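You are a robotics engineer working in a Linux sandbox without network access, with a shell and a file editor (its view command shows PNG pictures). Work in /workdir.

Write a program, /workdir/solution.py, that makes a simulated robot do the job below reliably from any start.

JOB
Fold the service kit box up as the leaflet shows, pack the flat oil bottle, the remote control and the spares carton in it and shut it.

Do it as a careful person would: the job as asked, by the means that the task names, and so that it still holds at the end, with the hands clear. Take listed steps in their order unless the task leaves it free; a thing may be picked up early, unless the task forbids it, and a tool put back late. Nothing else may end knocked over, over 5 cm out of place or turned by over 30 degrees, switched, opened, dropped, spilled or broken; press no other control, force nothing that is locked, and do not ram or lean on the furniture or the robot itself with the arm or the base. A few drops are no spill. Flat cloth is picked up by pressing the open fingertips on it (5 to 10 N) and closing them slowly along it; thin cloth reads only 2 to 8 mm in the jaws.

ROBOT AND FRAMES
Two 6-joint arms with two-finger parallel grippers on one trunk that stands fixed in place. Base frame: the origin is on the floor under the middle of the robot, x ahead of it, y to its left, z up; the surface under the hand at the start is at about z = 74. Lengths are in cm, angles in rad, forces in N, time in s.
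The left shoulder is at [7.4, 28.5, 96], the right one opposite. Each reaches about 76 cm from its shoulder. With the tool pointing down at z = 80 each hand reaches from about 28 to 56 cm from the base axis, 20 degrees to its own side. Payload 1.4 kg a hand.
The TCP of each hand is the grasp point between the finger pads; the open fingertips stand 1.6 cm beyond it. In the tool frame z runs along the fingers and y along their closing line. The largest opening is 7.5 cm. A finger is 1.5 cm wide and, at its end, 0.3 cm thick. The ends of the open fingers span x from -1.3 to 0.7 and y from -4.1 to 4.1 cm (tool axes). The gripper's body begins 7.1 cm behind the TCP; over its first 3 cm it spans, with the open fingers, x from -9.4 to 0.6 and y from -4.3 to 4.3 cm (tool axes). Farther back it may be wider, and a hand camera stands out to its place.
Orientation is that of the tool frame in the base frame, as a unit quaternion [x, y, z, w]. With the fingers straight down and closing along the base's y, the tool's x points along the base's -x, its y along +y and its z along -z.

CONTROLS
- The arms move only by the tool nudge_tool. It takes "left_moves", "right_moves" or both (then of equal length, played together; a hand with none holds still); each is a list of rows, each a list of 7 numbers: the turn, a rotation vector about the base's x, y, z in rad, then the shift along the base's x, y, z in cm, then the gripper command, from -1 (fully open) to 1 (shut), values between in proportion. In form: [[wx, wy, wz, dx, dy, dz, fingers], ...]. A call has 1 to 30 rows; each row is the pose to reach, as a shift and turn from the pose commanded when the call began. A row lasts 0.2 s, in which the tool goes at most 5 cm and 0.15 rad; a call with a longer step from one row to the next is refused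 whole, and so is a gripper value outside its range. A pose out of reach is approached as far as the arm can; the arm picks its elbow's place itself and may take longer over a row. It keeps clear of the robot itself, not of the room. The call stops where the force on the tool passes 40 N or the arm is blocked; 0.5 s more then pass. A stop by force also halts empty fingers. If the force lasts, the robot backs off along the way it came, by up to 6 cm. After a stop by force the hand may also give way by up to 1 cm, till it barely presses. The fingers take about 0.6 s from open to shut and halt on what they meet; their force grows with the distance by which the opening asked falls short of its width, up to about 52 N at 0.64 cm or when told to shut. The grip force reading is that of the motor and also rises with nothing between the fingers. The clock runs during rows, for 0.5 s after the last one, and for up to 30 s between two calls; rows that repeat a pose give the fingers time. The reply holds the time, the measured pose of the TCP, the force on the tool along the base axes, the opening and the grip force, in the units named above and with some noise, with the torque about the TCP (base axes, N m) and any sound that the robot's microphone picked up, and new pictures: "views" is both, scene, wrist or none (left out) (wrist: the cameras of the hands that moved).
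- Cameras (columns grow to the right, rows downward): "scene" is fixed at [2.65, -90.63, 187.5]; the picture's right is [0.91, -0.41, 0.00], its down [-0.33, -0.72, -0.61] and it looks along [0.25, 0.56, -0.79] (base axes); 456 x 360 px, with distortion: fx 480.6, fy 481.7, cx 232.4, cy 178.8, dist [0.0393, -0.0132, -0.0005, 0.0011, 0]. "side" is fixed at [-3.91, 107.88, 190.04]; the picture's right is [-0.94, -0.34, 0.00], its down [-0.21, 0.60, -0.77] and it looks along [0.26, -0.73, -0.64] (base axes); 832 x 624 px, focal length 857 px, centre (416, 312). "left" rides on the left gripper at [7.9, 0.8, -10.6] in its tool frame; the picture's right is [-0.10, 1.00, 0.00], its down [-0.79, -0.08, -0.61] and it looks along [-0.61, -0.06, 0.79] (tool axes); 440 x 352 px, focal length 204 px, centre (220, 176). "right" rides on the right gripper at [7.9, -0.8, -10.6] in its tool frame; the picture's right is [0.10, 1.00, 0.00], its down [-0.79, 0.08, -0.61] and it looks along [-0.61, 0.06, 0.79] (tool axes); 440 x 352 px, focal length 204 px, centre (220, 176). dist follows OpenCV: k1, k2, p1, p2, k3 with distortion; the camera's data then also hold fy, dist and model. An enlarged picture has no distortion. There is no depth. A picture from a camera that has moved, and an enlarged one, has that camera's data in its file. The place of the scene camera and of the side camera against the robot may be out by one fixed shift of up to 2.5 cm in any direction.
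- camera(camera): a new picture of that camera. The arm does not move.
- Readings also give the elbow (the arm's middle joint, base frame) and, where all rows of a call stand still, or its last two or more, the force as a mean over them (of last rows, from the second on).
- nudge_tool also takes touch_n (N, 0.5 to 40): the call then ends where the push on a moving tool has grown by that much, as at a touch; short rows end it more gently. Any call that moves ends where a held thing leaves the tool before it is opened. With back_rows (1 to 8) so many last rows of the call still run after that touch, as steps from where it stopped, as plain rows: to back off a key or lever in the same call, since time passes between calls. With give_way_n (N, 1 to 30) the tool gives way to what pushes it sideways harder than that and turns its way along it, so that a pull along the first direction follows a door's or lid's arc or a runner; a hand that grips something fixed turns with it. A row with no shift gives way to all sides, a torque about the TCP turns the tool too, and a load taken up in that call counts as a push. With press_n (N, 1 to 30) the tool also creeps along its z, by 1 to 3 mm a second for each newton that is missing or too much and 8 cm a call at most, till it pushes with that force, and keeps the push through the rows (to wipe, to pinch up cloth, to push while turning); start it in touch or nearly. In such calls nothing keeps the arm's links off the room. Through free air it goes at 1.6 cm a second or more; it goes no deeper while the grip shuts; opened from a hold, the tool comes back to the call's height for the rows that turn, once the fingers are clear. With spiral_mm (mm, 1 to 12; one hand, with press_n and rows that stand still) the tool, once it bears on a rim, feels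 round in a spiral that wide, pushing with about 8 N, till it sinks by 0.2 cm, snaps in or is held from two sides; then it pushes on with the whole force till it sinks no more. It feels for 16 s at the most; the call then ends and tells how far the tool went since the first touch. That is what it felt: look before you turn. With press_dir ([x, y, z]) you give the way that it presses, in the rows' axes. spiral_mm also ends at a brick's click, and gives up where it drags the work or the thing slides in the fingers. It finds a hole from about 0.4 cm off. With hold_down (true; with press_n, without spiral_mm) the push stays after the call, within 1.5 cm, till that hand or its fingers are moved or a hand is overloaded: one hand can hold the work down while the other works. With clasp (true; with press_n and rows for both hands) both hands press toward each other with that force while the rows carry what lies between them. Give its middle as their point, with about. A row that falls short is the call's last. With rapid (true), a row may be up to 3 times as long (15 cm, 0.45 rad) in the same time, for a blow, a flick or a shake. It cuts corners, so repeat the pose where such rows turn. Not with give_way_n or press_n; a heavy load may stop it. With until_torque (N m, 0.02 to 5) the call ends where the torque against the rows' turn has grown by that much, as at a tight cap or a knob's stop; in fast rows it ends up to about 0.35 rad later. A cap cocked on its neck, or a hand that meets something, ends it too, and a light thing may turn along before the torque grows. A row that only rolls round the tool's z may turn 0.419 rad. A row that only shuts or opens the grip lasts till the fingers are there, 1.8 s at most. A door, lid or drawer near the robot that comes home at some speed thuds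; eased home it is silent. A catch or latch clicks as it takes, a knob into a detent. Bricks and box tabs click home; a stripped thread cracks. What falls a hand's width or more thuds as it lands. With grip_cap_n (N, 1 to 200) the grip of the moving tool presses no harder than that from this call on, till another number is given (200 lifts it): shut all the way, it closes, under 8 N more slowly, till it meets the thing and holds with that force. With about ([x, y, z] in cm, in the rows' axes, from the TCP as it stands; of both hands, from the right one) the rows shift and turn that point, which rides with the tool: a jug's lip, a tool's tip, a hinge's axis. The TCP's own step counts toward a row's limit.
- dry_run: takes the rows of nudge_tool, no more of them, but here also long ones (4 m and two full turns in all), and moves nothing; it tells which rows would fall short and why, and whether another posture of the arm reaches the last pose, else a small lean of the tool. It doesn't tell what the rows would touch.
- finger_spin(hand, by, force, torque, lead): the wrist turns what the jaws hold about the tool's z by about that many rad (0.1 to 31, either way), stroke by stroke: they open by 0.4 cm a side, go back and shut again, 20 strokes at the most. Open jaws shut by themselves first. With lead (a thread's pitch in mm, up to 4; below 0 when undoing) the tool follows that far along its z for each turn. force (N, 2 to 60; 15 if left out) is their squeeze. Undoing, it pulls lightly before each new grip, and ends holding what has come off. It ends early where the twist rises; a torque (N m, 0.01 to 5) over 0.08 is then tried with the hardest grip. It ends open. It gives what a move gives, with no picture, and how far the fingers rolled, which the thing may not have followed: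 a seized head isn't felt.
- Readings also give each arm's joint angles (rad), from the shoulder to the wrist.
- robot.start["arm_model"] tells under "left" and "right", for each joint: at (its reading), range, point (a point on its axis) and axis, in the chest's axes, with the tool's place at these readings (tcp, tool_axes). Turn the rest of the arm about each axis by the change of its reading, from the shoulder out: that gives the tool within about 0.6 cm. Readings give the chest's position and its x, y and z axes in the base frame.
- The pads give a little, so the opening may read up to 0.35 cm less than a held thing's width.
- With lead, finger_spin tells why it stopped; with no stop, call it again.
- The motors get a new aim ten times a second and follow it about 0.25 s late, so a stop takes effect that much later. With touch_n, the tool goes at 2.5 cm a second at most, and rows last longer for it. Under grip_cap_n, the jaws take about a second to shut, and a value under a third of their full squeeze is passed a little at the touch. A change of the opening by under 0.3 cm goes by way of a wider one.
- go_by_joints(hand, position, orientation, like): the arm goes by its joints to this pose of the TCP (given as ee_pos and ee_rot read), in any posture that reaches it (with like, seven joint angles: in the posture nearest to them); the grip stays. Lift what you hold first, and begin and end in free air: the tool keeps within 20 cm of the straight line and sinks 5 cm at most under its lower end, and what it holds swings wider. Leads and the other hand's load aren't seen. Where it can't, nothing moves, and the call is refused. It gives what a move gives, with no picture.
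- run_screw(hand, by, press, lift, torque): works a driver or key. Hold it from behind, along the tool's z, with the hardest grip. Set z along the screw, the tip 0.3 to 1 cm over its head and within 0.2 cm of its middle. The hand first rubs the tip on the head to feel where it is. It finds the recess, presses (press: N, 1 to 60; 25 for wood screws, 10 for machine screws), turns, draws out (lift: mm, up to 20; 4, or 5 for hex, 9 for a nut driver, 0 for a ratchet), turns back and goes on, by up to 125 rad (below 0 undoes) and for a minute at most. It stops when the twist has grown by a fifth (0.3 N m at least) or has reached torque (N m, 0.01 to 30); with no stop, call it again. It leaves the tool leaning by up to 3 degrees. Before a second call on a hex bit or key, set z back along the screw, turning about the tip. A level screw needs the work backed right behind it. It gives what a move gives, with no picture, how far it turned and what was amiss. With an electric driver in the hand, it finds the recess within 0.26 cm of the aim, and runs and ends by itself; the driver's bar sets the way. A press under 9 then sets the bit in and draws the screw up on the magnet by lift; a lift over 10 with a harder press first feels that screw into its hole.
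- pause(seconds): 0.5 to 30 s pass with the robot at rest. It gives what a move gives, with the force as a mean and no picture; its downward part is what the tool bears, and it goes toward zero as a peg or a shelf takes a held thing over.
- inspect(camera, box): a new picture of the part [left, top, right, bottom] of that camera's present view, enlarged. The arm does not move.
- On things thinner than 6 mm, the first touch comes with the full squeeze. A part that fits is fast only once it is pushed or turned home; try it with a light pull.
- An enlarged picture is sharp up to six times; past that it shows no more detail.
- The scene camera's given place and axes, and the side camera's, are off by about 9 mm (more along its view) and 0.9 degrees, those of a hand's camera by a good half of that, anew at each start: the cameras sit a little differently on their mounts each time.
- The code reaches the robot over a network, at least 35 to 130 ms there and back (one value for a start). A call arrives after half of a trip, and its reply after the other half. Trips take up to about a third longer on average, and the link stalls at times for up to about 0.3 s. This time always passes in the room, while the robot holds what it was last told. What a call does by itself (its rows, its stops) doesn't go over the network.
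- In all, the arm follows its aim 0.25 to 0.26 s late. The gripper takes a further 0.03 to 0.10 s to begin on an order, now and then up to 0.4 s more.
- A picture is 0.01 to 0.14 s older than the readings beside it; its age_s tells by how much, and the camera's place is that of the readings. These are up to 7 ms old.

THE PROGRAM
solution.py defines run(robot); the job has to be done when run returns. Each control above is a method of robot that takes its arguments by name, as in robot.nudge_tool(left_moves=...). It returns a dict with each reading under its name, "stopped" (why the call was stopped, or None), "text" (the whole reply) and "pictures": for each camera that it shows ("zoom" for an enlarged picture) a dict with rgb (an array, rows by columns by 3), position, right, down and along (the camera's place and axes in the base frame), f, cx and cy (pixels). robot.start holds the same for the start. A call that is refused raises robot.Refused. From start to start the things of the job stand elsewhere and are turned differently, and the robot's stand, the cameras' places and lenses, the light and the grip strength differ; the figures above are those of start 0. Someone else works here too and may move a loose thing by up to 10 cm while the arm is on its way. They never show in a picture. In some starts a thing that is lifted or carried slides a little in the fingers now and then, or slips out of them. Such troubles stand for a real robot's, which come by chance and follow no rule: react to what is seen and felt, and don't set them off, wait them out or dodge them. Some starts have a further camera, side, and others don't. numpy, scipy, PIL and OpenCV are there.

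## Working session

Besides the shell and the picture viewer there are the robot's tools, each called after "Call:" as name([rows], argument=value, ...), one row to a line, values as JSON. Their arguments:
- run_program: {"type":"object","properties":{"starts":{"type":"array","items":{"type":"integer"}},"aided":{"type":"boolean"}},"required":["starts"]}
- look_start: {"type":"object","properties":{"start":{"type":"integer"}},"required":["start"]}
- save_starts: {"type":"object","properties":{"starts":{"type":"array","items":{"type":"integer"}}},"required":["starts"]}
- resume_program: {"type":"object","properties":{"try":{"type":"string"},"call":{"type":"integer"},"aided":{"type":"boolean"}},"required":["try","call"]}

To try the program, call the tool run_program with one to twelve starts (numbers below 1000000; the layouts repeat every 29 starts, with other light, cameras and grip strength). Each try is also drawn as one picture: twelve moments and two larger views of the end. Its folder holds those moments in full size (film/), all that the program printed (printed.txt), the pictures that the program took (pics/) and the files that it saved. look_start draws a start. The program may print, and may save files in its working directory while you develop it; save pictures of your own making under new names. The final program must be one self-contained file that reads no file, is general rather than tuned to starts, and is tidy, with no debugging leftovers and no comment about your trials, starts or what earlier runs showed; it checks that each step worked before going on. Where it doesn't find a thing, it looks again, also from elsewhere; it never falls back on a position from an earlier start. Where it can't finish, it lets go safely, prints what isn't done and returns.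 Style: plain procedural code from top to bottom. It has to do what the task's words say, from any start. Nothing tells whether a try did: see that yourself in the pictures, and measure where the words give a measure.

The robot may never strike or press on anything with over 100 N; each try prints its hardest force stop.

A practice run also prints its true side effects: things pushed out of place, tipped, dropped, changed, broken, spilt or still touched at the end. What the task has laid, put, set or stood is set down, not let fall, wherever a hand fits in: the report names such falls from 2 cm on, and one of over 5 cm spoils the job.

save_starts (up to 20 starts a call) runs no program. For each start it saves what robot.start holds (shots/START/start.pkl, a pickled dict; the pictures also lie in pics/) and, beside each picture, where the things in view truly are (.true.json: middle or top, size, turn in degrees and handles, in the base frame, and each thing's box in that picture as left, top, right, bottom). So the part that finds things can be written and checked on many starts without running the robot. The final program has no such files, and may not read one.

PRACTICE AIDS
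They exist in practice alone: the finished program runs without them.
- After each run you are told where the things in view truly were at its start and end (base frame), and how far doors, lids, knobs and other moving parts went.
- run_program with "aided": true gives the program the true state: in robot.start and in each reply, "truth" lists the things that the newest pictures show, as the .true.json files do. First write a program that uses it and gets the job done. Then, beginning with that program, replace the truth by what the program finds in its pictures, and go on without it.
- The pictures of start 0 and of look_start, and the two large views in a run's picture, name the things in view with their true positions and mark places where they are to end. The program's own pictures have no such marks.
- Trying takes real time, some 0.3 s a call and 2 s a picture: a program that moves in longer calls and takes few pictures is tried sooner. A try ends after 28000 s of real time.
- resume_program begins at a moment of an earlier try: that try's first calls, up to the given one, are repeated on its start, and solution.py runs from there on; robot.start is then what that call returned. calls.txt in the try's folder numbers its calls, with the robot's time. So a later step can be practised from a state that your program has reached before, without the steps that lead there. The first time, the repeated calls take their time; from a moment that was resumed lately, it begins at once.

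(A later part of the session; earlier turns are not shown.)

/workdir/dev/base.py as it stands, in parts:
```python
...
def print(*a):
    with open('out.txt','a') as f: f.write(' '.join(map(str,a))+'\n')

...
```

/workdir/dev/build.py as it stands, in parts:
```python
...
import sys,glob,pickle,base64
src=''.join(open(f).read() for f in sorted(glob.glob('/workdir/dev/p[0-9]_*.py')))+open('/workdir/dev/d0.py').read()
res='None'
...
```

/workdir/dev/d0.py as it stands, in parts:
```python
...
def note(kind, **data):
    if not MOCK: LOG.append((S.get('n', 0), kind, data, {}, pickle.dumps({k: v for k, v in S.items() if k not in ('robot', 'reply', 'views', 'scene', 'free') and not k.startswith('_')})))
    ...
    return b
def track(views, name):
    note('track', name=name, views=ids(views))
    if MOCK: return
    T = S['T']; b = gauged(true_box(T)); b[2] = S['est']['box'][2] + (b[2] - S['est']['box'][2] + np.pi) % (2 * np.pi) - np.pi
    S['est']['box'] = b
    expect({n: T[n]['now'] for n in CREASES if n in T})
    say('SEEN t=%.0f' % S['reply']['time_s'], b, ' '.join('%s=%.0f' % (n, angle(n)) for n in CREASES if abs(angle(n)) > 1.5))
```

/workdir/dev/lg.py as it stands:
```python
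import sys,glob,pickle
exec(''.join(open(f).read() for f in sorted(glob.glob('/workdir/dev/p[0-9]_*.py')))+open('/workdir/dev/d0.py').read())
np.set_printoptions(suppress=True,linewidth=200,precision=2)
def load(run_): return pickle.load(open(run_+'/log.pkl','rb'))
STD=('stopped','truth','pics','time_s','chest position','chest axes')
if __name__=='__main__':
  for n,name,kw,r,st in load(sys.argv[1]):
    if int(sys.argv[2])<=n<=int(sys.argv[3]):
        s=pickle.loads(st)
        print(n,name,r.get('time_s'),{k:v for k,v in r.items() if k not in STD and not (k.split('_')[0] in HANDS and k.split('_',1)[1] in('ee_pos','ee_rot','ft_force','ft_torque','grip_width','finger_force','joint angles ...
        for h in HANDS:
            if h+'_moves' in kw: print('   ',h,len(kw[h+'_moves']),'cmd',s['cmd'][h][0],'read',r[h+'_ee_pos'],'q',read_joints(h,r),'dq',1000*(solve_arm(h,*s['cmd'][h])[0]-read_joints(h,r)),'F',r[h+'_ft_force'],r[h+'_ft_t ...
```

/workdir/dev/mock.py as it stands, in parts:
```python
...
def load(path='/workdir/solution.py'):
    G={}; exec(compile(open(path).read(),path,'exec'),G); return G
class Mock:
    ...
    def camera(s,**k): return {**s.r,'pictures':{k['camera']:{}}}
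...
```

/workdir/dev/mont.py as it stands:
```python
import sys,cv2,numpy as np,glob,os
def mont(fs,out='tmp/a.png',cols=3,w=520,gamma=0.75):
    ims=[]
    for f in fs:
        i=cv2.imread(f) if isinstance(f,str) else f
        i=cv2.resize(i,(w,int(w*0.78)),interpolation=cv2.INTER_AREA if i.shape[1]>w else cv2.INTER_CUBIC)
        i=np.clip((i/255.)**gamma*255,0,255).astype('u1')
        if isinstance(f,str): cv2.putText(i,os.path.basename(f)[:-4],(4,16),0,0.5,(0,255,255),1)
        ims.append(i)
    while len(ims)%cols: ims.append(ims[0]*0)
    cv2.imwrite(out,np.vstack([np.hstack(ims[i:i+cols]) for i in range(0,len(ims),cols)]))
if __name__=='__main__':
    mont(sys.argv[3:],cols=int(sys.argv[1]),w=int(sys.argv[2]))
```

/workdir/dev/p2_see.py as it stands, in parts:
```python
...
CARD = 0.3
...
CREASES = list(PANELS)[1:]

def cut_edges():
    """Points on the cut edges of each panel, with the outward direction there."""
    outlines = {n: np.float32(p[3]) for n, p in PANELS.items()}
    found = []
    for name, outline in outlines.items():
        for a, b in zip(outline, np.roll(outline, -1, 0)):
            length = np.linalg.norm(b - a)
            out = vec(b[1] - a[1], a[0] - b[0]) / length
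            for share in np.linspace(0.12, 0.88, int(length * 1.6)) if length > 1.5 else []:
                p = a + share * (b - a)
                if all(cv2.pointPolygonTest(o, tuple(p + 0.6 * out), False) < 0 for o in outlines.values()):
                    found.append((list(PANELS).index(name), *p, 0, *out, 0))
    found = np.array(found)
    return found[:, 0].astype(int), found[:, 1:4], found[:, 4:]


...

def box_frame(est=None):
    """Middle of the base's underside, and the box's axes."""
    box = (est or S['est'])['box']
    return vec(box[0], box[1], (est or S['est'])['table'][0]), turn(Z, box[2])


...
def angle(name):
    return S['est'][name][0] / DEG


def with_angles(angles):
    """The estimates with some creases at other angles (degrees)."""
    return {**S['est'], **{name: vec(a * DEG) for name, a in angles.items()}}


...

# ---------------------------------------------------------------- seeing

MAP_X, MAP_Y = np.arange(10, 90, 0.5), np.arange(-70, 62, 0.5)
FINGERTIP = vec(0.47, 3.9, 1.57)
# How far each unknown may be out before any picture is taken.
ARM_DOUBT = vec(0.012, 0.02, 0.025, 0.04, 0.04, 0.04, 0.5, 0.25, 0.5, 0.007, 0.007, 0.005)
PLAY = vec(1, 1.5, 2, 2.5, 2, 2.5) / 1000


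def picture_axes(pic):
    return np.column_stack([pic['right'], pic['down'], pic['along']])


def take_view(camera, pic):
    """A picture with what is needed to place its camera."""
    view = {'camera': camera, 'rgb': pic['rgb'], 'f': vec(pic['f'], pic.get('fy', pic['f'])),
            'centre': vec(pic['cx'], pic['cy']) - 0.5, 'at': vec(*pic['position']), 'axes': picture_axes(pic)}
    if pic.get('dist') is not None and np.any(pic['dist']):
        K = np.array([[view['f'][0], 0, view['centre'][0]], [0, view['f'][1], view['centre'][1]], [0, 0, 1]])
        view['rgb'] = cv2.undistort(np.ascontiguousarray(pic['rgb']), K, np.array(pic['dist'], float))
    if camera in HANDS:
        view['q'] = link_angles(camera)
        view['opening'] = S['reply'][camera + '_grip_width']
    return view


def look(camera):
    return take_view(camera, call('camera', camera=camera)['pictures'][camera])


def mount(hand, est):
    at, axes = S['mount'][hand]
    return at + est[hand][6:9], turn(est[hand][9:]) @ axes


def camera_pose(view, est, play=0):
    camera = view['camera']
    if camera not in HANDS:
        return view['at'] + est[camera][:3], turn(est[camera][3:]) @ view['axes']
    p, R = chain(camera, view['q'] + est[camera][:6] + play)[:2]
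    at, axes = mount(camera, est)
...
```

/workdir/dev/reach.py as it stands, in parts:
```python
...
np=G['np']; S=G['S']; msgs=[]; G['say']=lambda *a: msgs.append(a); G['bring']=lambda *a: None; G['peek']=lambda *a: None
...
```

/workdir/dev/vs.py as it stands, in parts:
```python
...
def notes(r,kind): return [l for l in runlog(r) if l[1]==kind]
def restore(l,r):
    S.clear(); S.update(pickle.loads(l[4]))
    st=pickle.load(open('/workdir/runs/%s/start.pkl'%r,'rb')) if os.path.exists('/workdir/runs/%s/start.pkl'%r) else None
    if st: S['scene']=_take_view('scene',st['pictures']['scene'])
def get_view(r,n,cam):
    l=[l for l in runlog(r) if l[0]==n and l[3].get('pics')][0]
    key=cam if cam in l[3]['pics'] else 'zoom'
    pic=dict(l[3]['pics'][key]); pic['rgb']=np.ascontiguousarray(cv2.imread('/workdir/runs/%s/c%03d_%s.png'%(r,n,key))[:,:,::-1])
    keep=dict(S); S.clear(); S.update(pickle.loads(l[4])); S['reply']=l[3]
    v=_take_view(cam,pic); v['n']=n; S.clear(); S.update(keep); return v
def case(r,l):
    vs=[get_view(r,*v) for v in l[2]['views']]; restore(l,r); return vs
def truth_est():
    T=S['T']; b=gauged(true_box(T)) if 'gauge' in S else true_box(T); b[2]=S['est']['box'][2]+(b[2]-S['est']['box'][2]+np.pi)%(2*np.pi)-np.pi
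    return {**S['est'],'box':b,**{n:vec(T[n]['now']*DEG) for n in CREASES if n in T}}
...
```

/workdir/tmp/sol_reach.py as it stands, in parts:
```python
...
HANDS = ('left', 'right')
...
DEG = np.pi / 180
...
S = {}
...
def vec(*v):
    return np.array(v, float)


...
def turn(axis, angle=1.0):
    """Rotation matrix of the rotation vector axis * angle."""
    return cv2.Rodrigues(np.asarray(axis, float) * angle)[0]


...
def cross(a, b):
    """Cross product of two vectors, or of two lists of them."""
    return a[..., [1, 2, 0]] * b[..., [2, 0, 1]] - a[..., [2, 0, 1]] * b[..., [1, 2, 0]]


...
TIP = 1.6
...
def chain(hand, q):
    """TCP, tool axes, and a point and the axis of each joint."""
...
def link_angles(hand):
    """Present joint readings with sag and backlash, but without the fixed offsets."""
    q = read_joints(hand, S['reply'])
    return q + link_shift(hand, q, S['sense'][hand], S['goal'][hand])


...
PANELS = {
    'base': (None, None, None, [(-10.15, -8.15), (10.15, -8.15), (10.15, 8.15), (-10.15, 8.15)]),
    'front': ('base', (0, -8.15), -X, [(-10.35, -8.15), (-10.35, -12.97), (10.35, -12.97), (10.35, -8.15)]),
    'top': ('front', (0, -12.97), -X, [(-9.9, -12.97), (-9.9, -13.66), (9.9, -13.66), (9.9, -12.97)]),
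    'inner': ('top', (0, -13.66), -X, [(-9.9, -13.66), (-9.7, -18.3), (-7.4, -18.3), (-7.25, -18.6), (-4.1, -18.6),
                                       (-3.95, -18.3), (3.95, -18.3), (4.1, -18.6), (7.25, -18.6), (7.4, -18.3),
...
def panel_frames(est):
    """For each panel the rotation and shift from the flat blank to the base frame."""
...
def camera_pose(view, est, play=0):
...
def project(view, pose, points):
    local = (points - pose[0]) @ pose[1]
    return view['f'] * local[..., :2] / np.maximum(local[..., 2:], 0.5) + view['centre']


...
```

View /workdir/tmp/a.png

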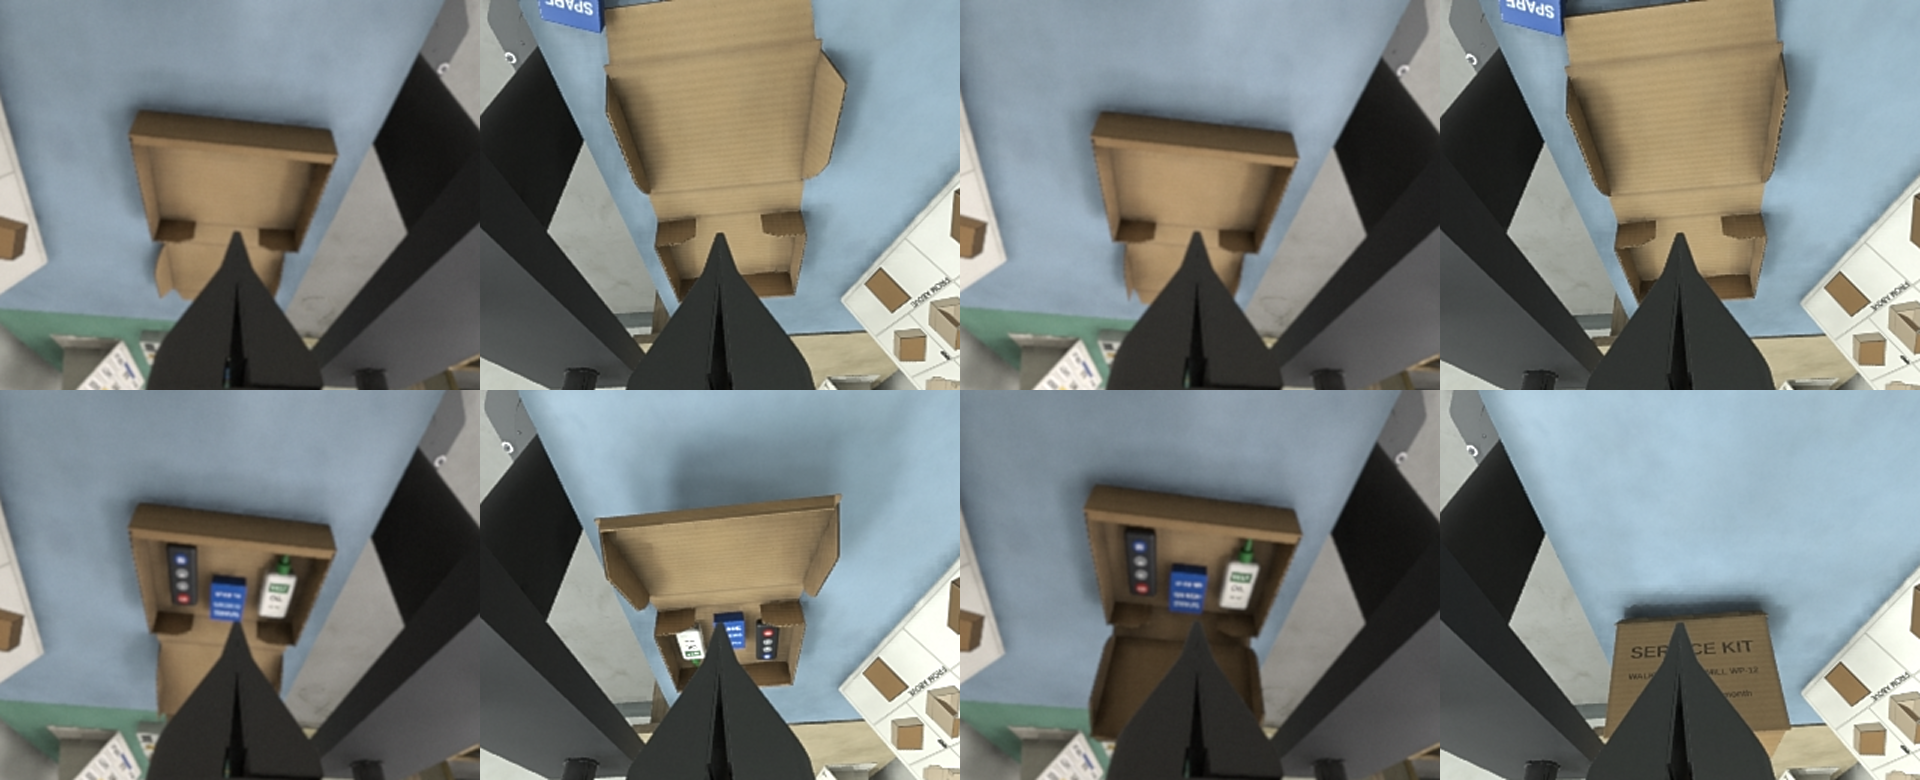

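```bash
cd /workdir; cat > tmp/t.py <<'E'
exec(open('/workdir/dev/vs.py').read())
import glob
print({(c,k,str(pickle.load(open(f,'rb'))['pictures'][c].get('model')),np.any(pickle.load(open(f,'rb'))['pictures'][c].get('dist'))) for f in glob.glob('shots/*/start.pkl') for c in HANDS for k in [pickle.load(open(f,'rb'))['pictures'][c]['rgb'].shape]})
print(sorted({round(pickle.load(open(f,'rb'))['pictures'][c]['f']) for f in glob.glob('shots/*/start.pkl') for c in HANDS}))
OUT=[np.c_[p[3],np.zeros(len(p[3]))] for p in PANELS.values()]
rows=[]
for r in ['059_start%d'%k for k in(9,11,13,19,21,22,24)]+['056_start7','057_start7','058_start7']:
  for l in notes(r,'track')[::2]:
    vs=case(r,l); e=truth_est(); F=list(panel_frames(e).values())
    for v in vs[1:]:
        rgb=v['rgb'].astype('f4')+2; nz=rgb[290:330,150:290].mean((0,1)); L=np.log(rgb*nz.mean()/nz); light=L.mean(2); warm=L[...,0]-L[...,2]
        pose=camera_pose(v,e); im=np.zeros(light.shape,'u1'); C=[o@R.T+t for o,(R,t) in zip(OUT,F)]
        for k in np.argsort([c[:,2].mean() for c in C]): cv2.fillPoly(im,[np.int32(project(v,pose,C[k])*16)],int(k+1),8,4)
        m=(im>0)&(warm>.3)
        if m.sum()<100: continue
        flat=np.percentile(light[m],80); mat=np.median(light[(warm<-.15)&(warm>-.35)&(light>flat-.7)])
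        for k,(R,t) in enumerate(F):
            mm=cv2.erode((im==k+1).astype('u1'),None)>0; mm&=warm>.2
            if mm.sum()>60: rows.append((R[2,2]*np.sign(R[:,2]@(pose[0]-C[k][0])),np.median(light[mm])-flat,np.median(warm[mm]),np.median(light[mm])-mat,np.log(nz.mean())-mat))
rows=np.array(rows)
for a,b in ((-1,-.2),(-.2,-.05),(-.05,.05),(.05,.2),(.2,.5),(.5,.8),(.8,.95),(.95,.995),(.995,1.1)):
    m=(rows[:,0]>a)&(rows[:,0]<=b)
    if m.any(): print(a,b,m.sum(),'light',np.percentile(rows[m,1],(5,50,95)),'warm',np.percentile(rows[m,2],(1,50,99)),'vs mat',np.percentile(rows[m,3],(5,50,95)))
print(np.percentile(rows[:,4],(0,5,50,95,100)))
E
python3 tmp/t.py
```

```text
{('left', (352, 440, 3), 'None', np.False_), ('right', (352, 440, 3), 'None', np.False_)}
[204]
-1 -0.2 3 light [-0.58 -0.43 -0.37] warm [0.45 0.46 0.46] vs mat [-0.89 -0.57 -0.51]
-0.2 -0.05 6 light [-1.   -0.87 -0.73] warm [0.51 0.59 0.61] vs mat [-1.15 -1.02 -0.89]
-0.05 0.05 610 light [-1.01 -0.75 -0.24] warm [0.37 0.57 0.74] vs mat [-1.16 -0.91 -0.39]
0.05 0.2 40 light [-0.84 -0.71 -0.19] warm [0.39 0.54 0.64] vs mat [-0.98 -0.85 -0.32]
0.2 0.5 40 light [-0.74 -0.66 -0.11] warm [0.35 0.52 0.59] vs mat [-0.89 -0.78 -0.24]
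0.5 0.8 9 light [-0.51 -0.32 -0.19] warm [0.36 0.41 0.45] vs mat [-0.88 -0.43 -0.33]
0.8 0.95 15 light [-0.16 -0.09  0.12] warm [0.35 0.42 0.48] vs mat [-0.3  -0.25 -0.17]
0.95 0.995 90 light [-0.15 -0.06  0.02] warm [0.32 0.4  0.5 ] vs mat [-0.35 -0.22 -0.09]
0.995 1.1 2453 light [-0.16 -0.04  0.01] warm [0.32 0.39 0.46] vs mat [-0.3  -0.17 -0.07]
[-1.9  -1.85 -1.49 -1.33 -1.3 ]
```

```bash
cd /workdir; cp dev/p2_see.py dev/old/p2_see_v1.py; python3 - <<'E'
s=open('dev/p2_see.py').read()
a=s.index("def cut_edges():"); b=s.index("def box_frame(")
s=s[:a]+'''OUTLINES = [np.c_[panel[3], np.zeros(len(panel[3]))] for panel in PANELS.values()]


def outline_points():
    """Points all round each panel: the panel's number, the point, and the outward direction there."""
    found = []
    for k, outline in enumerate(OUTLINES):
        for a, b in zip(outline, np.roll(outline, -1, 0)):
            length = np.linalg.norm(b - a)
            found += [(k, *(a + share * (b - a)), *cross(b - a, Z) / length)
                      for share in np.linspace(0.12, 0.88, int(length * 1.6)) if length > 1.5]
    found = np.array(found)
    return found[:, 0].astype(int), found[:, 1:4], found[:, 4:]


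EDGE_PANEL, EDGE_POINT, EDGE_OUT = outline_points()


'''+s[b:]
a=s.index("# ---------------------------------------------------------------- seeing")
head=s[:a]
open('dev/p2_box.py','w').write(head.rstrip('\n')+'\n')
open('dev/p2_see.py','w').write('''

# ---------------------------------------------------------------- seeing

MAP_X, MAP_Y = np.arange(10, 90, 0.5), np.arange(-70, 62, 0.5)
FINGERTIP = vec(0.47, 3.9, 1.57)
# How far a hand's joint readings and its camera's mount may be out, and how far the joints wander from pose to pose.
ARM_DOUBT = vec(0.012, 0.02, 0.025, 0.04, 0.04, 0.04, 0.5, 0.25, 0.5, 0.007, 0.007, 0.005)
PLAY = vec(1, 1.5, 2, 2.5, 2, 2.5) / 1000


def start_estimates(start):
    S['est'] = {'box': np.zeros(3), 'table': vec(74), 'left': np.zeros(12), 'right': np.zeros(12),
                **{name: np.zeros(1) for name in CREASES}}
    S.update(mount={}, items={}, felt={}, dip={}, far=np.full(len(MAP_Y), 200.0))
    for hand in HANDS:
        R = Rotation.from_quat(start[hand + '_ee_rot']).as_matrix()
        pic = start['pictures'][hand]
        S['mount'][hand] = (R.T @ (vec(*pic['position']) - start[hand + '_ee_pos']),
                            R.T @ np.column_stack([pic['right'], pic['down'], pic['along']]))


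def mount(hand, est):
    at, axes = S['mount'][hand]
    return at + est[hand][6:9], turn(est[hand][9:]) @ axes


def camera_pose(view, est, play=0):
    hand = view['hand']
    p, R = chain(hand, view['q'] + est[hand][:6] + play)[:2]
    at, axes = mount(hand, est)
    return p + R @ at, R @ axes


def project(view, pose, points):
    local = (points - pose[0]) @ pose[1]
    return view['f'] * local[..., :2] / np.maximum(local[..., 2:], 0.5) + view['centre']


def onto_level(view, pixels, z):
    """Where the lines of sight through some pixels meet the level z."""
    at, axes = camera_pose(view, S['est'])
    rays = np.c_[(pixels - view['centre']) / view['f'], np.ones(len(pixels))] @ axes.T
    return at + rays * (z - at[2]) / np.minimum(rays[:, 2:], -0.05)


def sample(image, pixels, order=1, **args):
    return map_coordinates(image, [pixels[..., 1], pixels[..., 0]], order=order, **args)


def fill(image, pixels, value):
    cv2.fillPoly(image, [np.int32(np.clip(pixels, -9000, 9000) * 16)], value, cv2.LINE_8, 4)


def ramp(value, low, high):
    """-1 at low and beyond it, 1 at high and beyond it."""
    return np.clip(2 * (value - low) / (high - low) - 1, -1, 1)


def take_view(hand, pic):
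    """A hand's picture with what is needed to place its camera. Light, warmth (red over blue) and green are
    logarithms; they are 0 for a grey, as the gripper is, that is as bright as the blue mat."""
    view = {'hand': hand, 'q': link_angles(hand), 'f': pic['f'], 'centre': vec(pic['cx'], pic['cy']) - 0.5, 'rgb': pic['rgb']}
    rgb = cv2.GaussianBlur(pic['rgb'].astype(np.float32), (0, 0), 0.6) + 2
    rgb /= rgb[290:330, 150:290].mean((0, 1))
    red, green, blue = np.log(rgb).transpose(2, 0, 1)
    view.update(warm=red - blue, green=green - (red + blue) / 2, light=(red + green + blue) / 3)
    mat = (np.abs(view['warm'] + 0.25) < 0.12) & (np.abs(view['green'] - 0.02) < 0.07) & (view['light'] > 0.9)
    view['light'] -= np.median(view['light'][mat]) if mat.sum() > 500 else 1.5
    view['brown'] = (rgb[..., 0] - rgb[..., 2]) / np.exp(np.median(np.log(rgb[..., 1]) - view['light']))
    fingers, half = np.zeros(mat.shape, np.uint8), S['reply'][hand + '_grip_width'] / 2
    fingers[262:] = 1
    slices = [[(x, y, TIP - h) for x in (0.6, -0.5 - 0.87 * h) for y in (half, half + thick)]
              for h, thick in ((0, 0.3), (2, 0.7), (4.5, 2), (7, 2.5), (9, 2.5))]
    for a, b, sign in [(a, b, sign) for a, b in zip(slices, slices[1:]) for sign in (1, -1)]:
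        pixels = project(view, mount(hand, S['est']), np.array(a + b) * (1, sign, 1))
        fill(fingers, cv2.convexHull(np.float32(pixels))[:, 0], 1)
    view['clear'] = 1 - cv2.dilate(fingers, None, iterations=4)
    return view


def climb(score, x, steps, halvings):
    """Go uphill from x, one unknown at a time, in ever smaller steps."""
    best = score(x)
    for size in 0.5 ** np.arange(halvings + 1):
        for _ in range(8):
            before = best
            for step in np.r_[np.diag(steps), -np.diag(steps)] * size:
                value = score(x + step)
                if value > best:
                    best, x = value, x + step
            if best == before:
                break
    return best, x


def paint(view, pose, frames, scale):
    """A picture of the box's model in which each panel shows its number plus one,
    and for each such number how far the face that is seen looks upward."""
    image = np.zeros([int(n * scale) for n in view['warm'].shape], np.uint8)
    corners = [outline @ R.T + t for outline, (R, t) in zip(OUTLINES, frames)]
    for k in np.argsort([c[:, 2].mean() for c in corners]):
        fill(image, (project(view, pose, corners[k]) + 0.5) * scale - 0.5, int(k) + 1)
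    return image, vec(0, *[R[2, 2] * np.sign(R[:, 2] @ (pose[0] - t)) for R, t in frames])


def likeness(views, est):
    """How well the model covers the card in the pictures: bright where it faces up and dark where it stands."""
    frames, total = list(panel_frames(est).values()), 0
    for view in views:
        if 'card' not in view:
            card = ramp(view['warm'], 0.12, 0.33) * view['clear'] * ((view['light'] > -1) | (view['warm'] > 0.2))
            maps = np.dstack([card, (card > 0) * ramp(view['light'], -0.65, -0.3)])
            view['card'] = cv2.resize(np.float32(maps), None, fx=0.5, fy=0.5, interpolation=cv2.INTER_AREA).reshape(-1, 2)
            view['pose'] = camera_pose(view, est)
        image, up = paint(view, view['pose'], frames, 0.5)
        inside = np.flatnonzero(image)
        card, bright = view['card'][inside].T
        total += card.sum() + 0.5 * bright @ ramp(up, 0.3, 0.9)[image.ravel()[inside]]
    return total


def edge_frames(est):
    frames = list(panel_frames(est).values())
    return frames, np.array([f[0] for f in frames])[EDGE_PANEL], np.array([f[1] for f in frames])[EDGE_PANEL]


def match_edges(view, est, play, reach):
    """For the outline points that should show, against the bench or against card in another light, the place nearby
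    where the picture has such an edge. Returns their numbers, places on the blank, pixels and the edges' normals."""
    pose = camera_pose(view, est, play)
    frames, R, t = edge_frames(est)
    image, up = paint(view, pose, frames, 3)
    shows = lambda pixels: sample(image, pixels * 3 + 1, 0)
    seen_at = lambda points: project(view, pose, np.einsum('nij,nj->ni', R, points) + t)
    sight = np.einsum('nji,nj->ni', R, pose[0] - t) - EDGE_POINT
    at = seen_at(EDGE_POINT)
    along = seen_at(EDGE_POINT + 0.1 * cross(Z, EDGE_OUT)) - at
    normal = np.c_[-along[:, 1], along[:, 0]] / (np.linalg.norm(along, axis=1)[:, None] + 1e-9)
    normal *= np.sign(((seen_at(EDGE_POINT + 0.1 * EDGE_OUT) - at) * normal).sum(1))[:, None]
    beyond = shows(at + 1.5 * normal)
    contrast = ramp(up[EDGE_PANEL + 1], 0.3, 0.9) - ramp(up[beyond], 0.3, 0.9)
    usable = (shows(at - 1.0 * normal) == EDGE_PANEL + 1) & ((beyond == 0) | (np.abs(contrast) > 1))
    # A cut face that is in sight is dark: it belongs to a dark panel's picture, but hardly to a bright one's.
    face = np.where((sight * EDGE_OUT).sum(1) > 0, np.where(up[EDGE_PANEL + 1] > 0.6, FACE[0], FACE[1]), 1) * np.sign(sight[:, 2])
    points = EDGE_POINT + np.outer(face, Z) * CARD / 2
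    line = seen_at(points)[:, None] + normal[:, None] * np.arange(-reach - 1, reach + 1.01, 0.25)[:, None]
    values = np.where((beyond == 0)[:, None], sample(view['brown'], line, mode='nearest'),
                      0.6 * np.sign(contrast)[:, None] * np.exp(sample(view['light'], line, mode='nearest')))
    drop = (values[:, :-8] - values[:, 8:]) * (sample(view['clear'], line, 0)[:, 4:-4] > 0)
    best, strength = drop.argmax(1), drop.max(1)
    good = usable & (strength > FACE[2]) & (best > 0) & (best < drop.shape[1] - 1)
    return np.flatnonzero(good), points[good], line[good, best[good] + 4], normal[good]


FACE = [0, -1, 0.08]


def adjust(views, doubt, reaches, extra=None):
    """Fit the estimates named in doubt (name: standard deviations) to the edges seen in the views.
    Returns for each view the number of outline points that agree."""
    prior, names = S['est'], list(doubt)
    scale = np.concatenate([doubt[n] for n in names] + [PLAY] * len(views))
    cuts = np.cumsum([len(doubt[n]) for n in names])

    def unpack(x):
        parts = np.split(x * scale, cuts)
        return {**prior, **{n: prior[n] + d for n, d in zip(names, parts)}}, parts[-1].reshape(-1, 6)

    def errors(x, only=None):
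        est, play = unpack(x)
        _, R, t = edge_frames(est)
        out = [((project(v, camera_pose(v, est, play[i]), np.einsum('nij,nj->ni', R[k], points) + t[k]) - pixels) * normal).sum(1)
               if only in (None, i) else now[i] for i, (v, (k, points, pixels, normal)) in enumerate(zip(views, matches))]
        return out + [extra(est) if extra else np.zeros(0)]

    x = np.zeros(len(scale))
    for reach in reaches:
        est, play = unpack(x)
        matches = [match_edges(v, est, play[i], reach) for i, v in enumerate(views)]
        now = errors(x)
        e = np.concatenate(now)
        J = np.column_stack([np.concatenate(errors(x + 1e-3 * d, (k - cuts[-1]) // 6 if k >= cuts[-1] else None)) - e
                             for k, d in enumerate(np.eye(len(x)))]) / 1e-3
        noise, edge, dx = max(0.5, reach / 5), np.arange(len(e)) < len(e) - len(now[-1]), np.zeros(len(x))
        for _ in range(6):
            weight = np.where(edge, 0.2 / (noise ** 2 + (e + J @ dx) ** 2), 1)
            dx = -np.linalg.solve(J.T @ (J * weight[:, None]) + np.eye(len(x)), J.T @ (weight * e) + x)
        x = x + dx
    S['est'] = unpack(x)[0]
    S['_m'] = matches, errors(x)[:-1], unpack(x)[1]
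    return [int((np.abs(e) < 1).sum()) for e in errors(x)[:-1]]


def find_fingertips(hand, views):
    """Pixels of the two open fingertips, from pictures with different things behind them."""
    grey = np.median([v['rgb'].astype(np.float32).mean(2) for v in views], 0)
    found = []
    for sign in (-1, 1):
        u, v = np.int32(project(views[0], S['mount'][hand], FINGERTIP * vec(1, sign, 1)))
        patch = cv2.resize(grey[v - 16:v + 24, u - 20:u + 20], None, fx=5, fy=5, interpolation=cv2.INTER_CUBIC)
        dark = (patch < (np.percentile(patch[-40:], 15) + np.median(patch[:60])) / 2).astype(np.uint8)
        labels = cv2.connectedComponents(cv2.morphologyEx(dark, cv2.MORPH_OPEN, np.ones((7, 7))))[1]
        rows, cols = np.nonzero(labels == np.bincount(labels[-1][labels[-1] > 0], minlength=2).argmax())
        top = rows.min()
        found.append(vec(u - 20 + (cols[rows < top + 8].mean() - 2) / 5, v - 16 + (top - 2.5) / 5))
    return np.array(found)


def calibrate(views):
    """Joint offsets, camera mounts and the blank's place from pictures of the flat blank."""
    tips = {h: find_fingertips(h, [v for v in views if v['hand'] == h]) for h in HANDS}

    def tip_errors(est):
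        both = np.array([FINGERTIP * vec(1, -1, 1), FINGERTIP])
        return np.concatenate([(project(views[0], mount(h, est), both) - tips[h]).ravel() / 0.4 for h in HANDS])

    doubt = {'box': vec(2.5, 2.5, 0.07), 'table': vec(0.3), 'left': ARM_DOUBT, 'right': ARM_DOUBT}
    return adjust(views, doubt, (36, 28, 22, 16, 12, 8, 5, 3, 2), tip_errors)


# Angles (degrees) at which a step may have left the panels that it bends together.
OUTCOMES = {'front': (('front', 'top', 'inner'), ((0, 0, 0), (0, 10, 0), (20, 10, 0), (42, 12, 5), (52, 33, 70), (55, 45, 25),
                                                  (75, 60, 50), (90, 80, 100))),
            'lid': (('back', 'lid', 'flap'), [(b, l, f) for b, l in ((0, 0), (20, 0), (40, 0), (50, 20), (52, 42), (65, 60), (80, 75), (90, 90))
                                              for f in (50, 70, 88)])}


def track(views, name):
    """Bring the box's place and its creases' angles up to date. name is the panel that was last worked on."""
    worked, outcomes = OUTCOMES.get(name) or ([name], [[a] for a in range(0, 121, 10)]) if name else ([], [])
    prior = S['est']
    guess = lambda x: {**with_angles(dict(zip(worked, x[3:]))), 'box': x[:3]}
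    score = lambda x: likeness(views, guess(x)) - 100 * np.maximum(-x[3:], 0).sum()
    x = np.r_[prior['box'], [angle(n) for n in worked]]
    x[:3] = climb(lambda box: score(np.r_[box, x[3:]]), x[:3], vec(3, 3, 0.16), 2)[1]
    x = max([x] + [np.r_[x[:3], outcome] for outcome in outcomes], key=score)
    S['est'] = guess(climb(score, x, np.r_[0.8, 0.8, 0.04, [10] * len(worked)], 2)[1])
    doubt = {n: vec(DEG * (8 if n in worked else 5 if angle(n) > 3 else 0.3)) for n in CREASES}
    return adjust(views, {'box': vec(0.6, 0.6, 0.03), **doubt}, (5, 4, 3, 2.5, 2))
''')
d=open('dev/d0.py').read()
d=d.replace("def track(views, name):\n    note(","_track = track\ndef track(views, name):\n    note(")
open('dev/d0.py','w').write(d)
v=open('dev/vs.py').read()
a=v.index("    st=pickle.load"); b=v.index("def get_view")
v=v[:a]+v[b:]
v=v.replace("for v in l[2]['views']]","for v in l[2]['views'] if v[1]!='scene']")
open('dev/vs.py','w').write(v)
E
cat > tmp/t.py <<'E'
exec(open('/workdir/dev/vs.py').read())
import time
ims=[]
for r,k in (('059_start22',18),('057_start7',1),('059_start11',20)):
    l=notes(r,'track')[k]; vs=case(r,l); e=truth_est(); t=time.time(); a=_track(vs,l[2]['name']); print(time.time()-t,a,S['est']['box']-e['box'],{n:(round(e[n][0]/DEG),round(angle(n))) for n in CREASES if abs(e[n][0])>.03 or abs(angle(n))>1})
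    for v,m,er in zip(vs,*S['_m'][:2]):
        im=cv2.resize(np.uint8(v['rgb'][:,:,::-1]*(0.6+0.4*v['clear'][...,None])),None,fx=3,fy=3,interpolation=cv2.INTER_CUBIC)
        for p,x in zip(m[2],er): cv2.circle(im,tuple(np.int32((p+.5)*3)),2,(0,255,0) if abs(x)<1 else (0,0,255),-1)
        ims.append(im[:840,330:990])
cv2.imwrite('tmp/a.png',np.vstack([np.hstack(ims[i::2]) for i in (0,1)]))
E
OMP_NUM_THREADS=1 python3 tmp/t.py
```

```text
0.3764152526855469 [171, 235] [ 0.11 -0.05  0.  ] {'front': (0, -2), 'top': (5, 3), 'inner': (-1, 4), 'side+': (86, 87), 'ear+': (77, 75), 'rear+': (90, 94), 'side-': (89, 91), 'ear-': (80, 78), 'rear-': (85, 86)}
0.3029506206512451 [170, 89] [ 0.13 -0.14  0.01] {'front': (90, 87), 'top': (80, 79), 'inner': (99, 98), 'side+': (90, 96), 'ear+': (90, 86), 'rear+': (91, 90), 'wing+': (91, 122), 'side-': (90, 89), 'ear-': (90, 89), 'rear-': (88, 91), 'wing-': (91, 93)}
0.3350987434387207 [171, 162] [-0.4   0.28 -0.  ] {}
```

View /workdir/tmp/a.png

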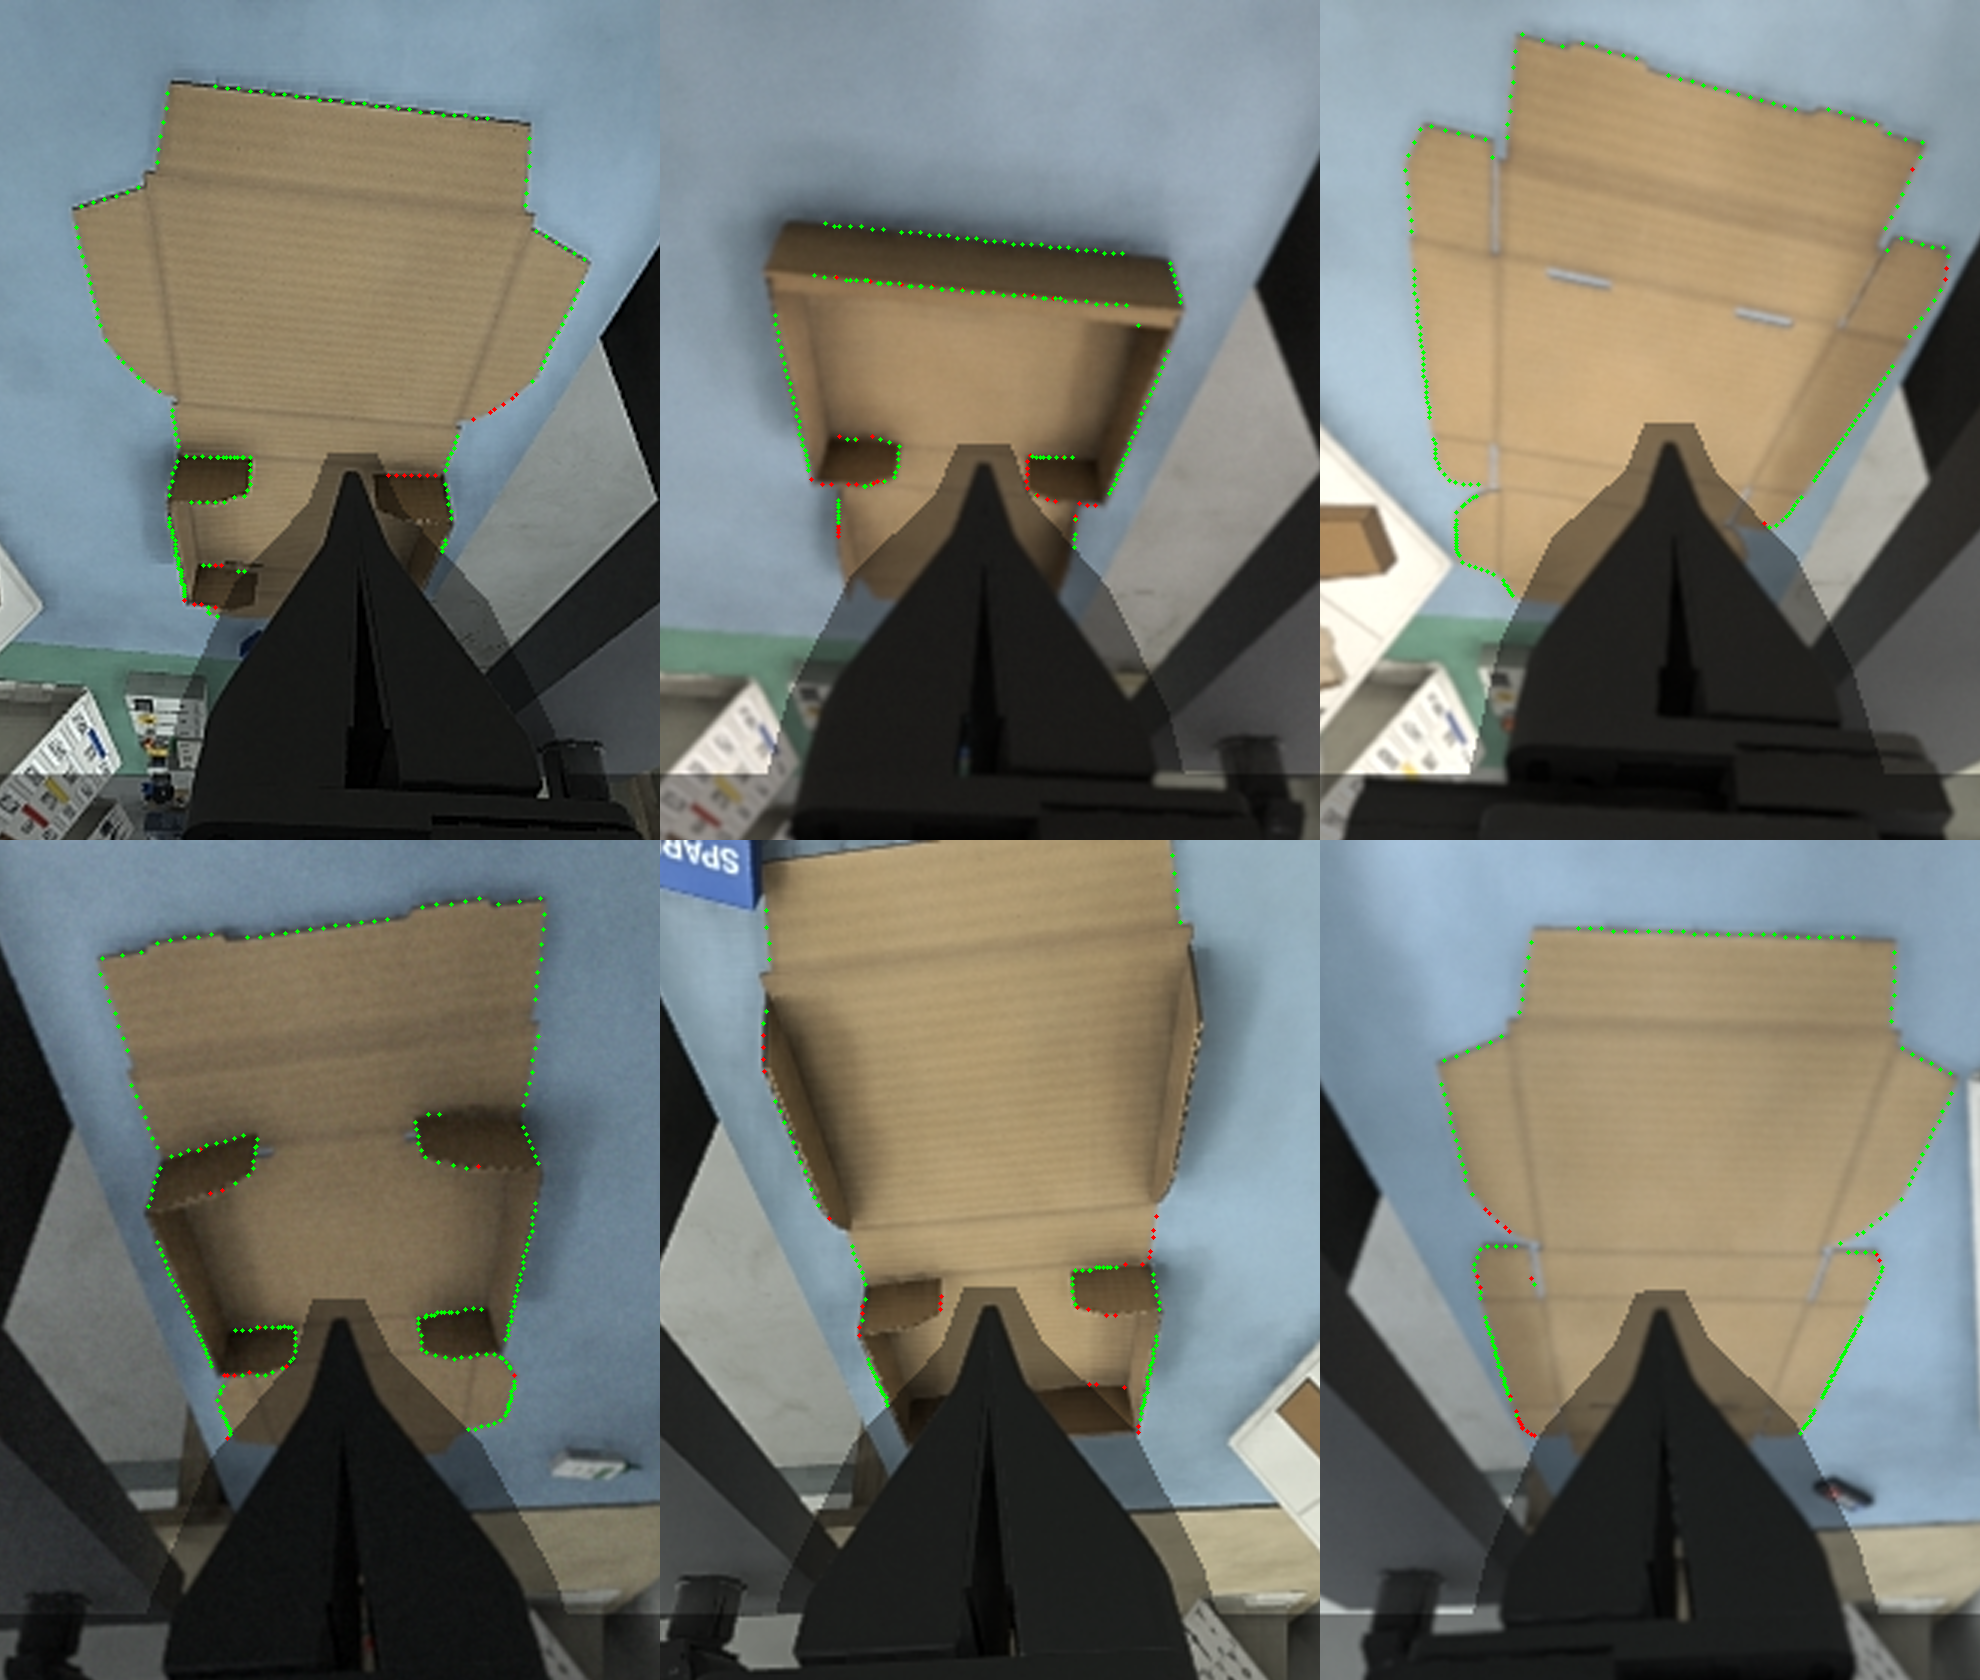

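```bash
cd /workdir; cat tmp/reach.txt; ps aux | grep reach.py | head -2; python3 - <<'E'
s=open('dev/p2_see.py').read()
s=s.replace("((0, 0.3), (2, 0.7), (4.5, 2), (7, 2.5), (9, 2.5))","((0, 0.25), (2, 0.55), (4.5, 1.5), (7, 2.2), (9, 2.3))").replace("cv2.dilate(fingers, None, iterations=4)","cv2.dilate(fingers, None, iterations=3)")
open('dev/p2_see.py','w').write(s)
E
cat > dev/ev_track.py <<'E'
exec(open('/workdir/dev/vs.py').read())
import time
def cases(runs):
    for r in runs:
        last=None
        for l in notes(r,'track'):
            if len([v for v in l[2]['views'] if v[1]!='scene'])<2: continue
            restore(l,r); e=truth_est(); key=np.r_[e['box']*(1,1,20),[e[n][0]/DEG/4 for n in CREASES]]
            if last is not None and np.abs(key-last).max()<1: continue
            last=key; yield r,l
def evaluate(runs,show=True):
    out=[]
    for r,l in cases(runs):
        vs=case(r,l); e=truth_est(); name=l[2]['name']; a=_track(vs,name)
        d=S['est']['box']-e['box']; da={n:angle(n)-e[n][0]/DEG for n in CREASES}
        out.append((r,l[0],name,d,da,{n:e[n][0]/DEG for n in CREASES},a))
        bad={n:(round(e[n][0]/DEG),round(angle(n))) for n in CREASES if abs(da[n])>(6 if 'side' in n or 'wing' in n else 9)}
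        if show and (bad or np.abs(d*(1,1,20)).max()>.6): print(r,l[0],name,a,d,bad)
    D=np.array([o[3] for o in out]); print(len(out),'box rms',np.sqrt((D**2).mean(0))*(1,1,57),'min agree',np.sort([min(o[6]) for o in out])[:5])
    for g in ('side','ear','rear','wing','flap','front','top','inner','back','lid'):
        t=''
        for lo,hi in ((-9,3),(3,35),(35,200)):
            x=np.array([o[4][n] for o in out for n in CREASES if n.strip('+-')==g and lo<o[5][n]<=hi and (lo>0 or o[2]==n)])
            if len(x): t+='  (%d..) n%d %.1f±%.1f'%(lo,len(x),np.median(x),x.std())
        print(g,t)
    return out
RUNS=['059_start%d'%k for k in(4,9,11,13,19,21,22,24)]+['056_start7','057_start7','058_start7']
if __name__=='__main__': evaluate(sys.argv[1:] or RUNS)
E
time OMP_NUM_THREADS=1 python3 dev/ev_track.py
```

```text
flap    .. .. .. .. .. | x. x. x. x. .. | x. x. x. x. x. | x. x. x. x. xx 
bflap   .. .. .. .. .. | .. .. .. .. .. | .. .. .. .. .. | .. .. .. .. .. 
wing+   .. .. .. .. .. | .. .. .. .. .. | .. .. .. .. a. | .. .. .. .. .a 
bwing+  .. .. .. .. .. | .. .. .. .. .. | .. .. .. .. .. | x. x. .. .. .. 
wing-   .. .. .. .. .. | .. .. .. .. .. | .. .. .. .. .. | .. .. .. .. .. 
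bwing-  .. .. .. .. .. | .. .. .. .. .. | .. .. .. .. .. | .. .. .. .. .. 
back    .. .. .. .. .. | .. .. .. .. .. | .. .. .. .. .. | .. .. .. .. .. 
shut    .. .. .. .. .. | .. .. .. .. .. | .. .. .. .. .. | .. .. .. .. .. 
side+   .. .. .. .. .. | .. .. .. .. .. | .. .. .. .. .. | .. .. .. .. .. 
bside+  .. .. .. .. .. | .. .. .. .. .. | .. .. .. .. .. | .. .. .x .x xx 
agent    10342  0.0  0.0   4324  2700 ?        S    21:43   0:00 grep reach.py
059_start4 119 side+ [161, 162] [-0.2  -0.03  0.  ] {'ear+': (-14, 0), 'rear+': (-14, 0)}
059_start4 199 side- [8, 0] [-19.25  29.95   3.58] {'side+': (54, 86), 'side-': (0, 180)}
059_start9 106 side+ [166, 165] [0.17 0.02 0.  ] {'ear+': (-14, 0), 'rear+': (-14, 0)}
059_start9 184 side- [189, 170] [ 0.11 -0.02  0.  ] {'ear-': (-15, 0), 'rear-': (-14, 0)}
059_start9 495 front [12, 6] [-3.   -0.09 -0.77] {'top': (9, 82), 'lid': (-10, 0)}
059_start13 126 side+ [159, 161] [-0.15 -0.14  0.  ] {'ear+': (-14, 0), 'rear+': (-14, 0)}
059_start13 143 side- [192, 187] [-0.28 -0.16  0.  ] {'side-': (14, 7)}
059_start13 170 side- [160, 162] [-0.24 -0.2   0.  ] {'ear-': (-32, 0), 'rear-': (-32, 0)}
059_start13 384 front [241, 191] [-0.16 -0.1   0.01] {'top': (77, 90), 'inner': (102, 91), 'ear-': (90, 80)}
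059_start22 108 side+ [185, 188] [ 0.01 -0.06  0.01] {'side+': (13, 6)}
059_start22 136 side+ [176, 166] [0.05 0.01 0.  ] {'ear+': (-10, 0), 'rear+': (-10, 0)}
059_start22 181 side- [164, 178] [ 0.09 -0.04  0.  ] {'ear-': (-17, 0), 'rear-': (-17, 0)}
059_start22 383 front [193, 235] [ 0.12 -0.08  0.  ] {'top': (78, 125), 'inner': (101, 58), 'ear+': (90, 79)}
059_start22 400 wing+ [190, 234] [ 0.11 -0.    0.01] {'wing+': (17, 9)}
059_start22 430 wing+ [176, 224] [ 0.15 -0.07  0.  ] {'wing+': (14, 7)}
059_start24 121 side+ [160, 172] [-0.33 -0.05 -0.  ] {'ear+': (-14, 0), 'rear+': (-14, 0)}
059_start24 165 side- [196, 167] [-0.43 -0.04 -0.  ] {'ear-': (-13, 0), 'rear-': (-13, 0)}
059_start24 346 front [269, 211] [-0.37 -0.02 -0.  ] {'top': (12, 26)}
059_start24 423 front [232, 183] [-0.33 -0.06 -0.  ] {'top': (34, 53), 'inner': (74, 52)}
059_start24 490 front [203, 183] [-0.32 -0.05 -0.  ] {'top': (34, 14), 'inner': (74, 98)}
056_start7 420 None [186, 169] [-0.03  0.01 -0.  ] {'wing+': (11, 0)}
056_start7 454 wing+ [178, 92] [ 0.13 -0.12  0.01] {'wing+': (64, -2)}
057_start7 420 None [193, 157] [ 0.06  0.04 -0.  ] {'wing+': (11, 0)}
057_start7 455 wing+ [169, 103] [ 0.15 -0.12  0.01] {'wing+': (91, 122)}
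057_start7 469 flap [202, 150] [ 0.13 -0.12  0.  ] {'flap': (16, 6)}
057_start7 506 lid [190, 165] [-0.2  -0.28 -0.01] {'back': (23, 13), 'lid': (0, 11)}
057_start7 605 lid [184, 53] [-0.31 -0.31 -0.  ] {'flap': (64, 76)}
99 box rms [ 1.97  3.01 20.98] min agree [ 0  6 53 83 92]
side   (-9..) n1 180.0±0.0  (3..) n9 -4.3±1.6  (35..) n138 1.0±2.9
ear   (35..) n116 -1.0±2.2
rear   (35..) n100 1.0±1.5
wing   (3..) n7 -7.0±3.1  (35..) n30 1.8±13.6
flap   (3..) n2 -5.6±4.3  (35..) n4 1.3±6.9
front   (-9..) n4 -2.8±1.0  (3..) n1 4.9±0.0  (35..) n31 -2.6±2.0
top   (3..) n13 2.7±20.9  (35..) n23 -0.0±9.9
inner   (35..) n28 -0.0±10.2
back   (3..) n1 -10.0±0.0  (35..) n2 4.6±1.1
lid   (-9..) n1 10.9±0.0  (35..) n2 -4.4±2.0
real	0m45.567s
user	0m41.387s
sys	0m0.305s
```

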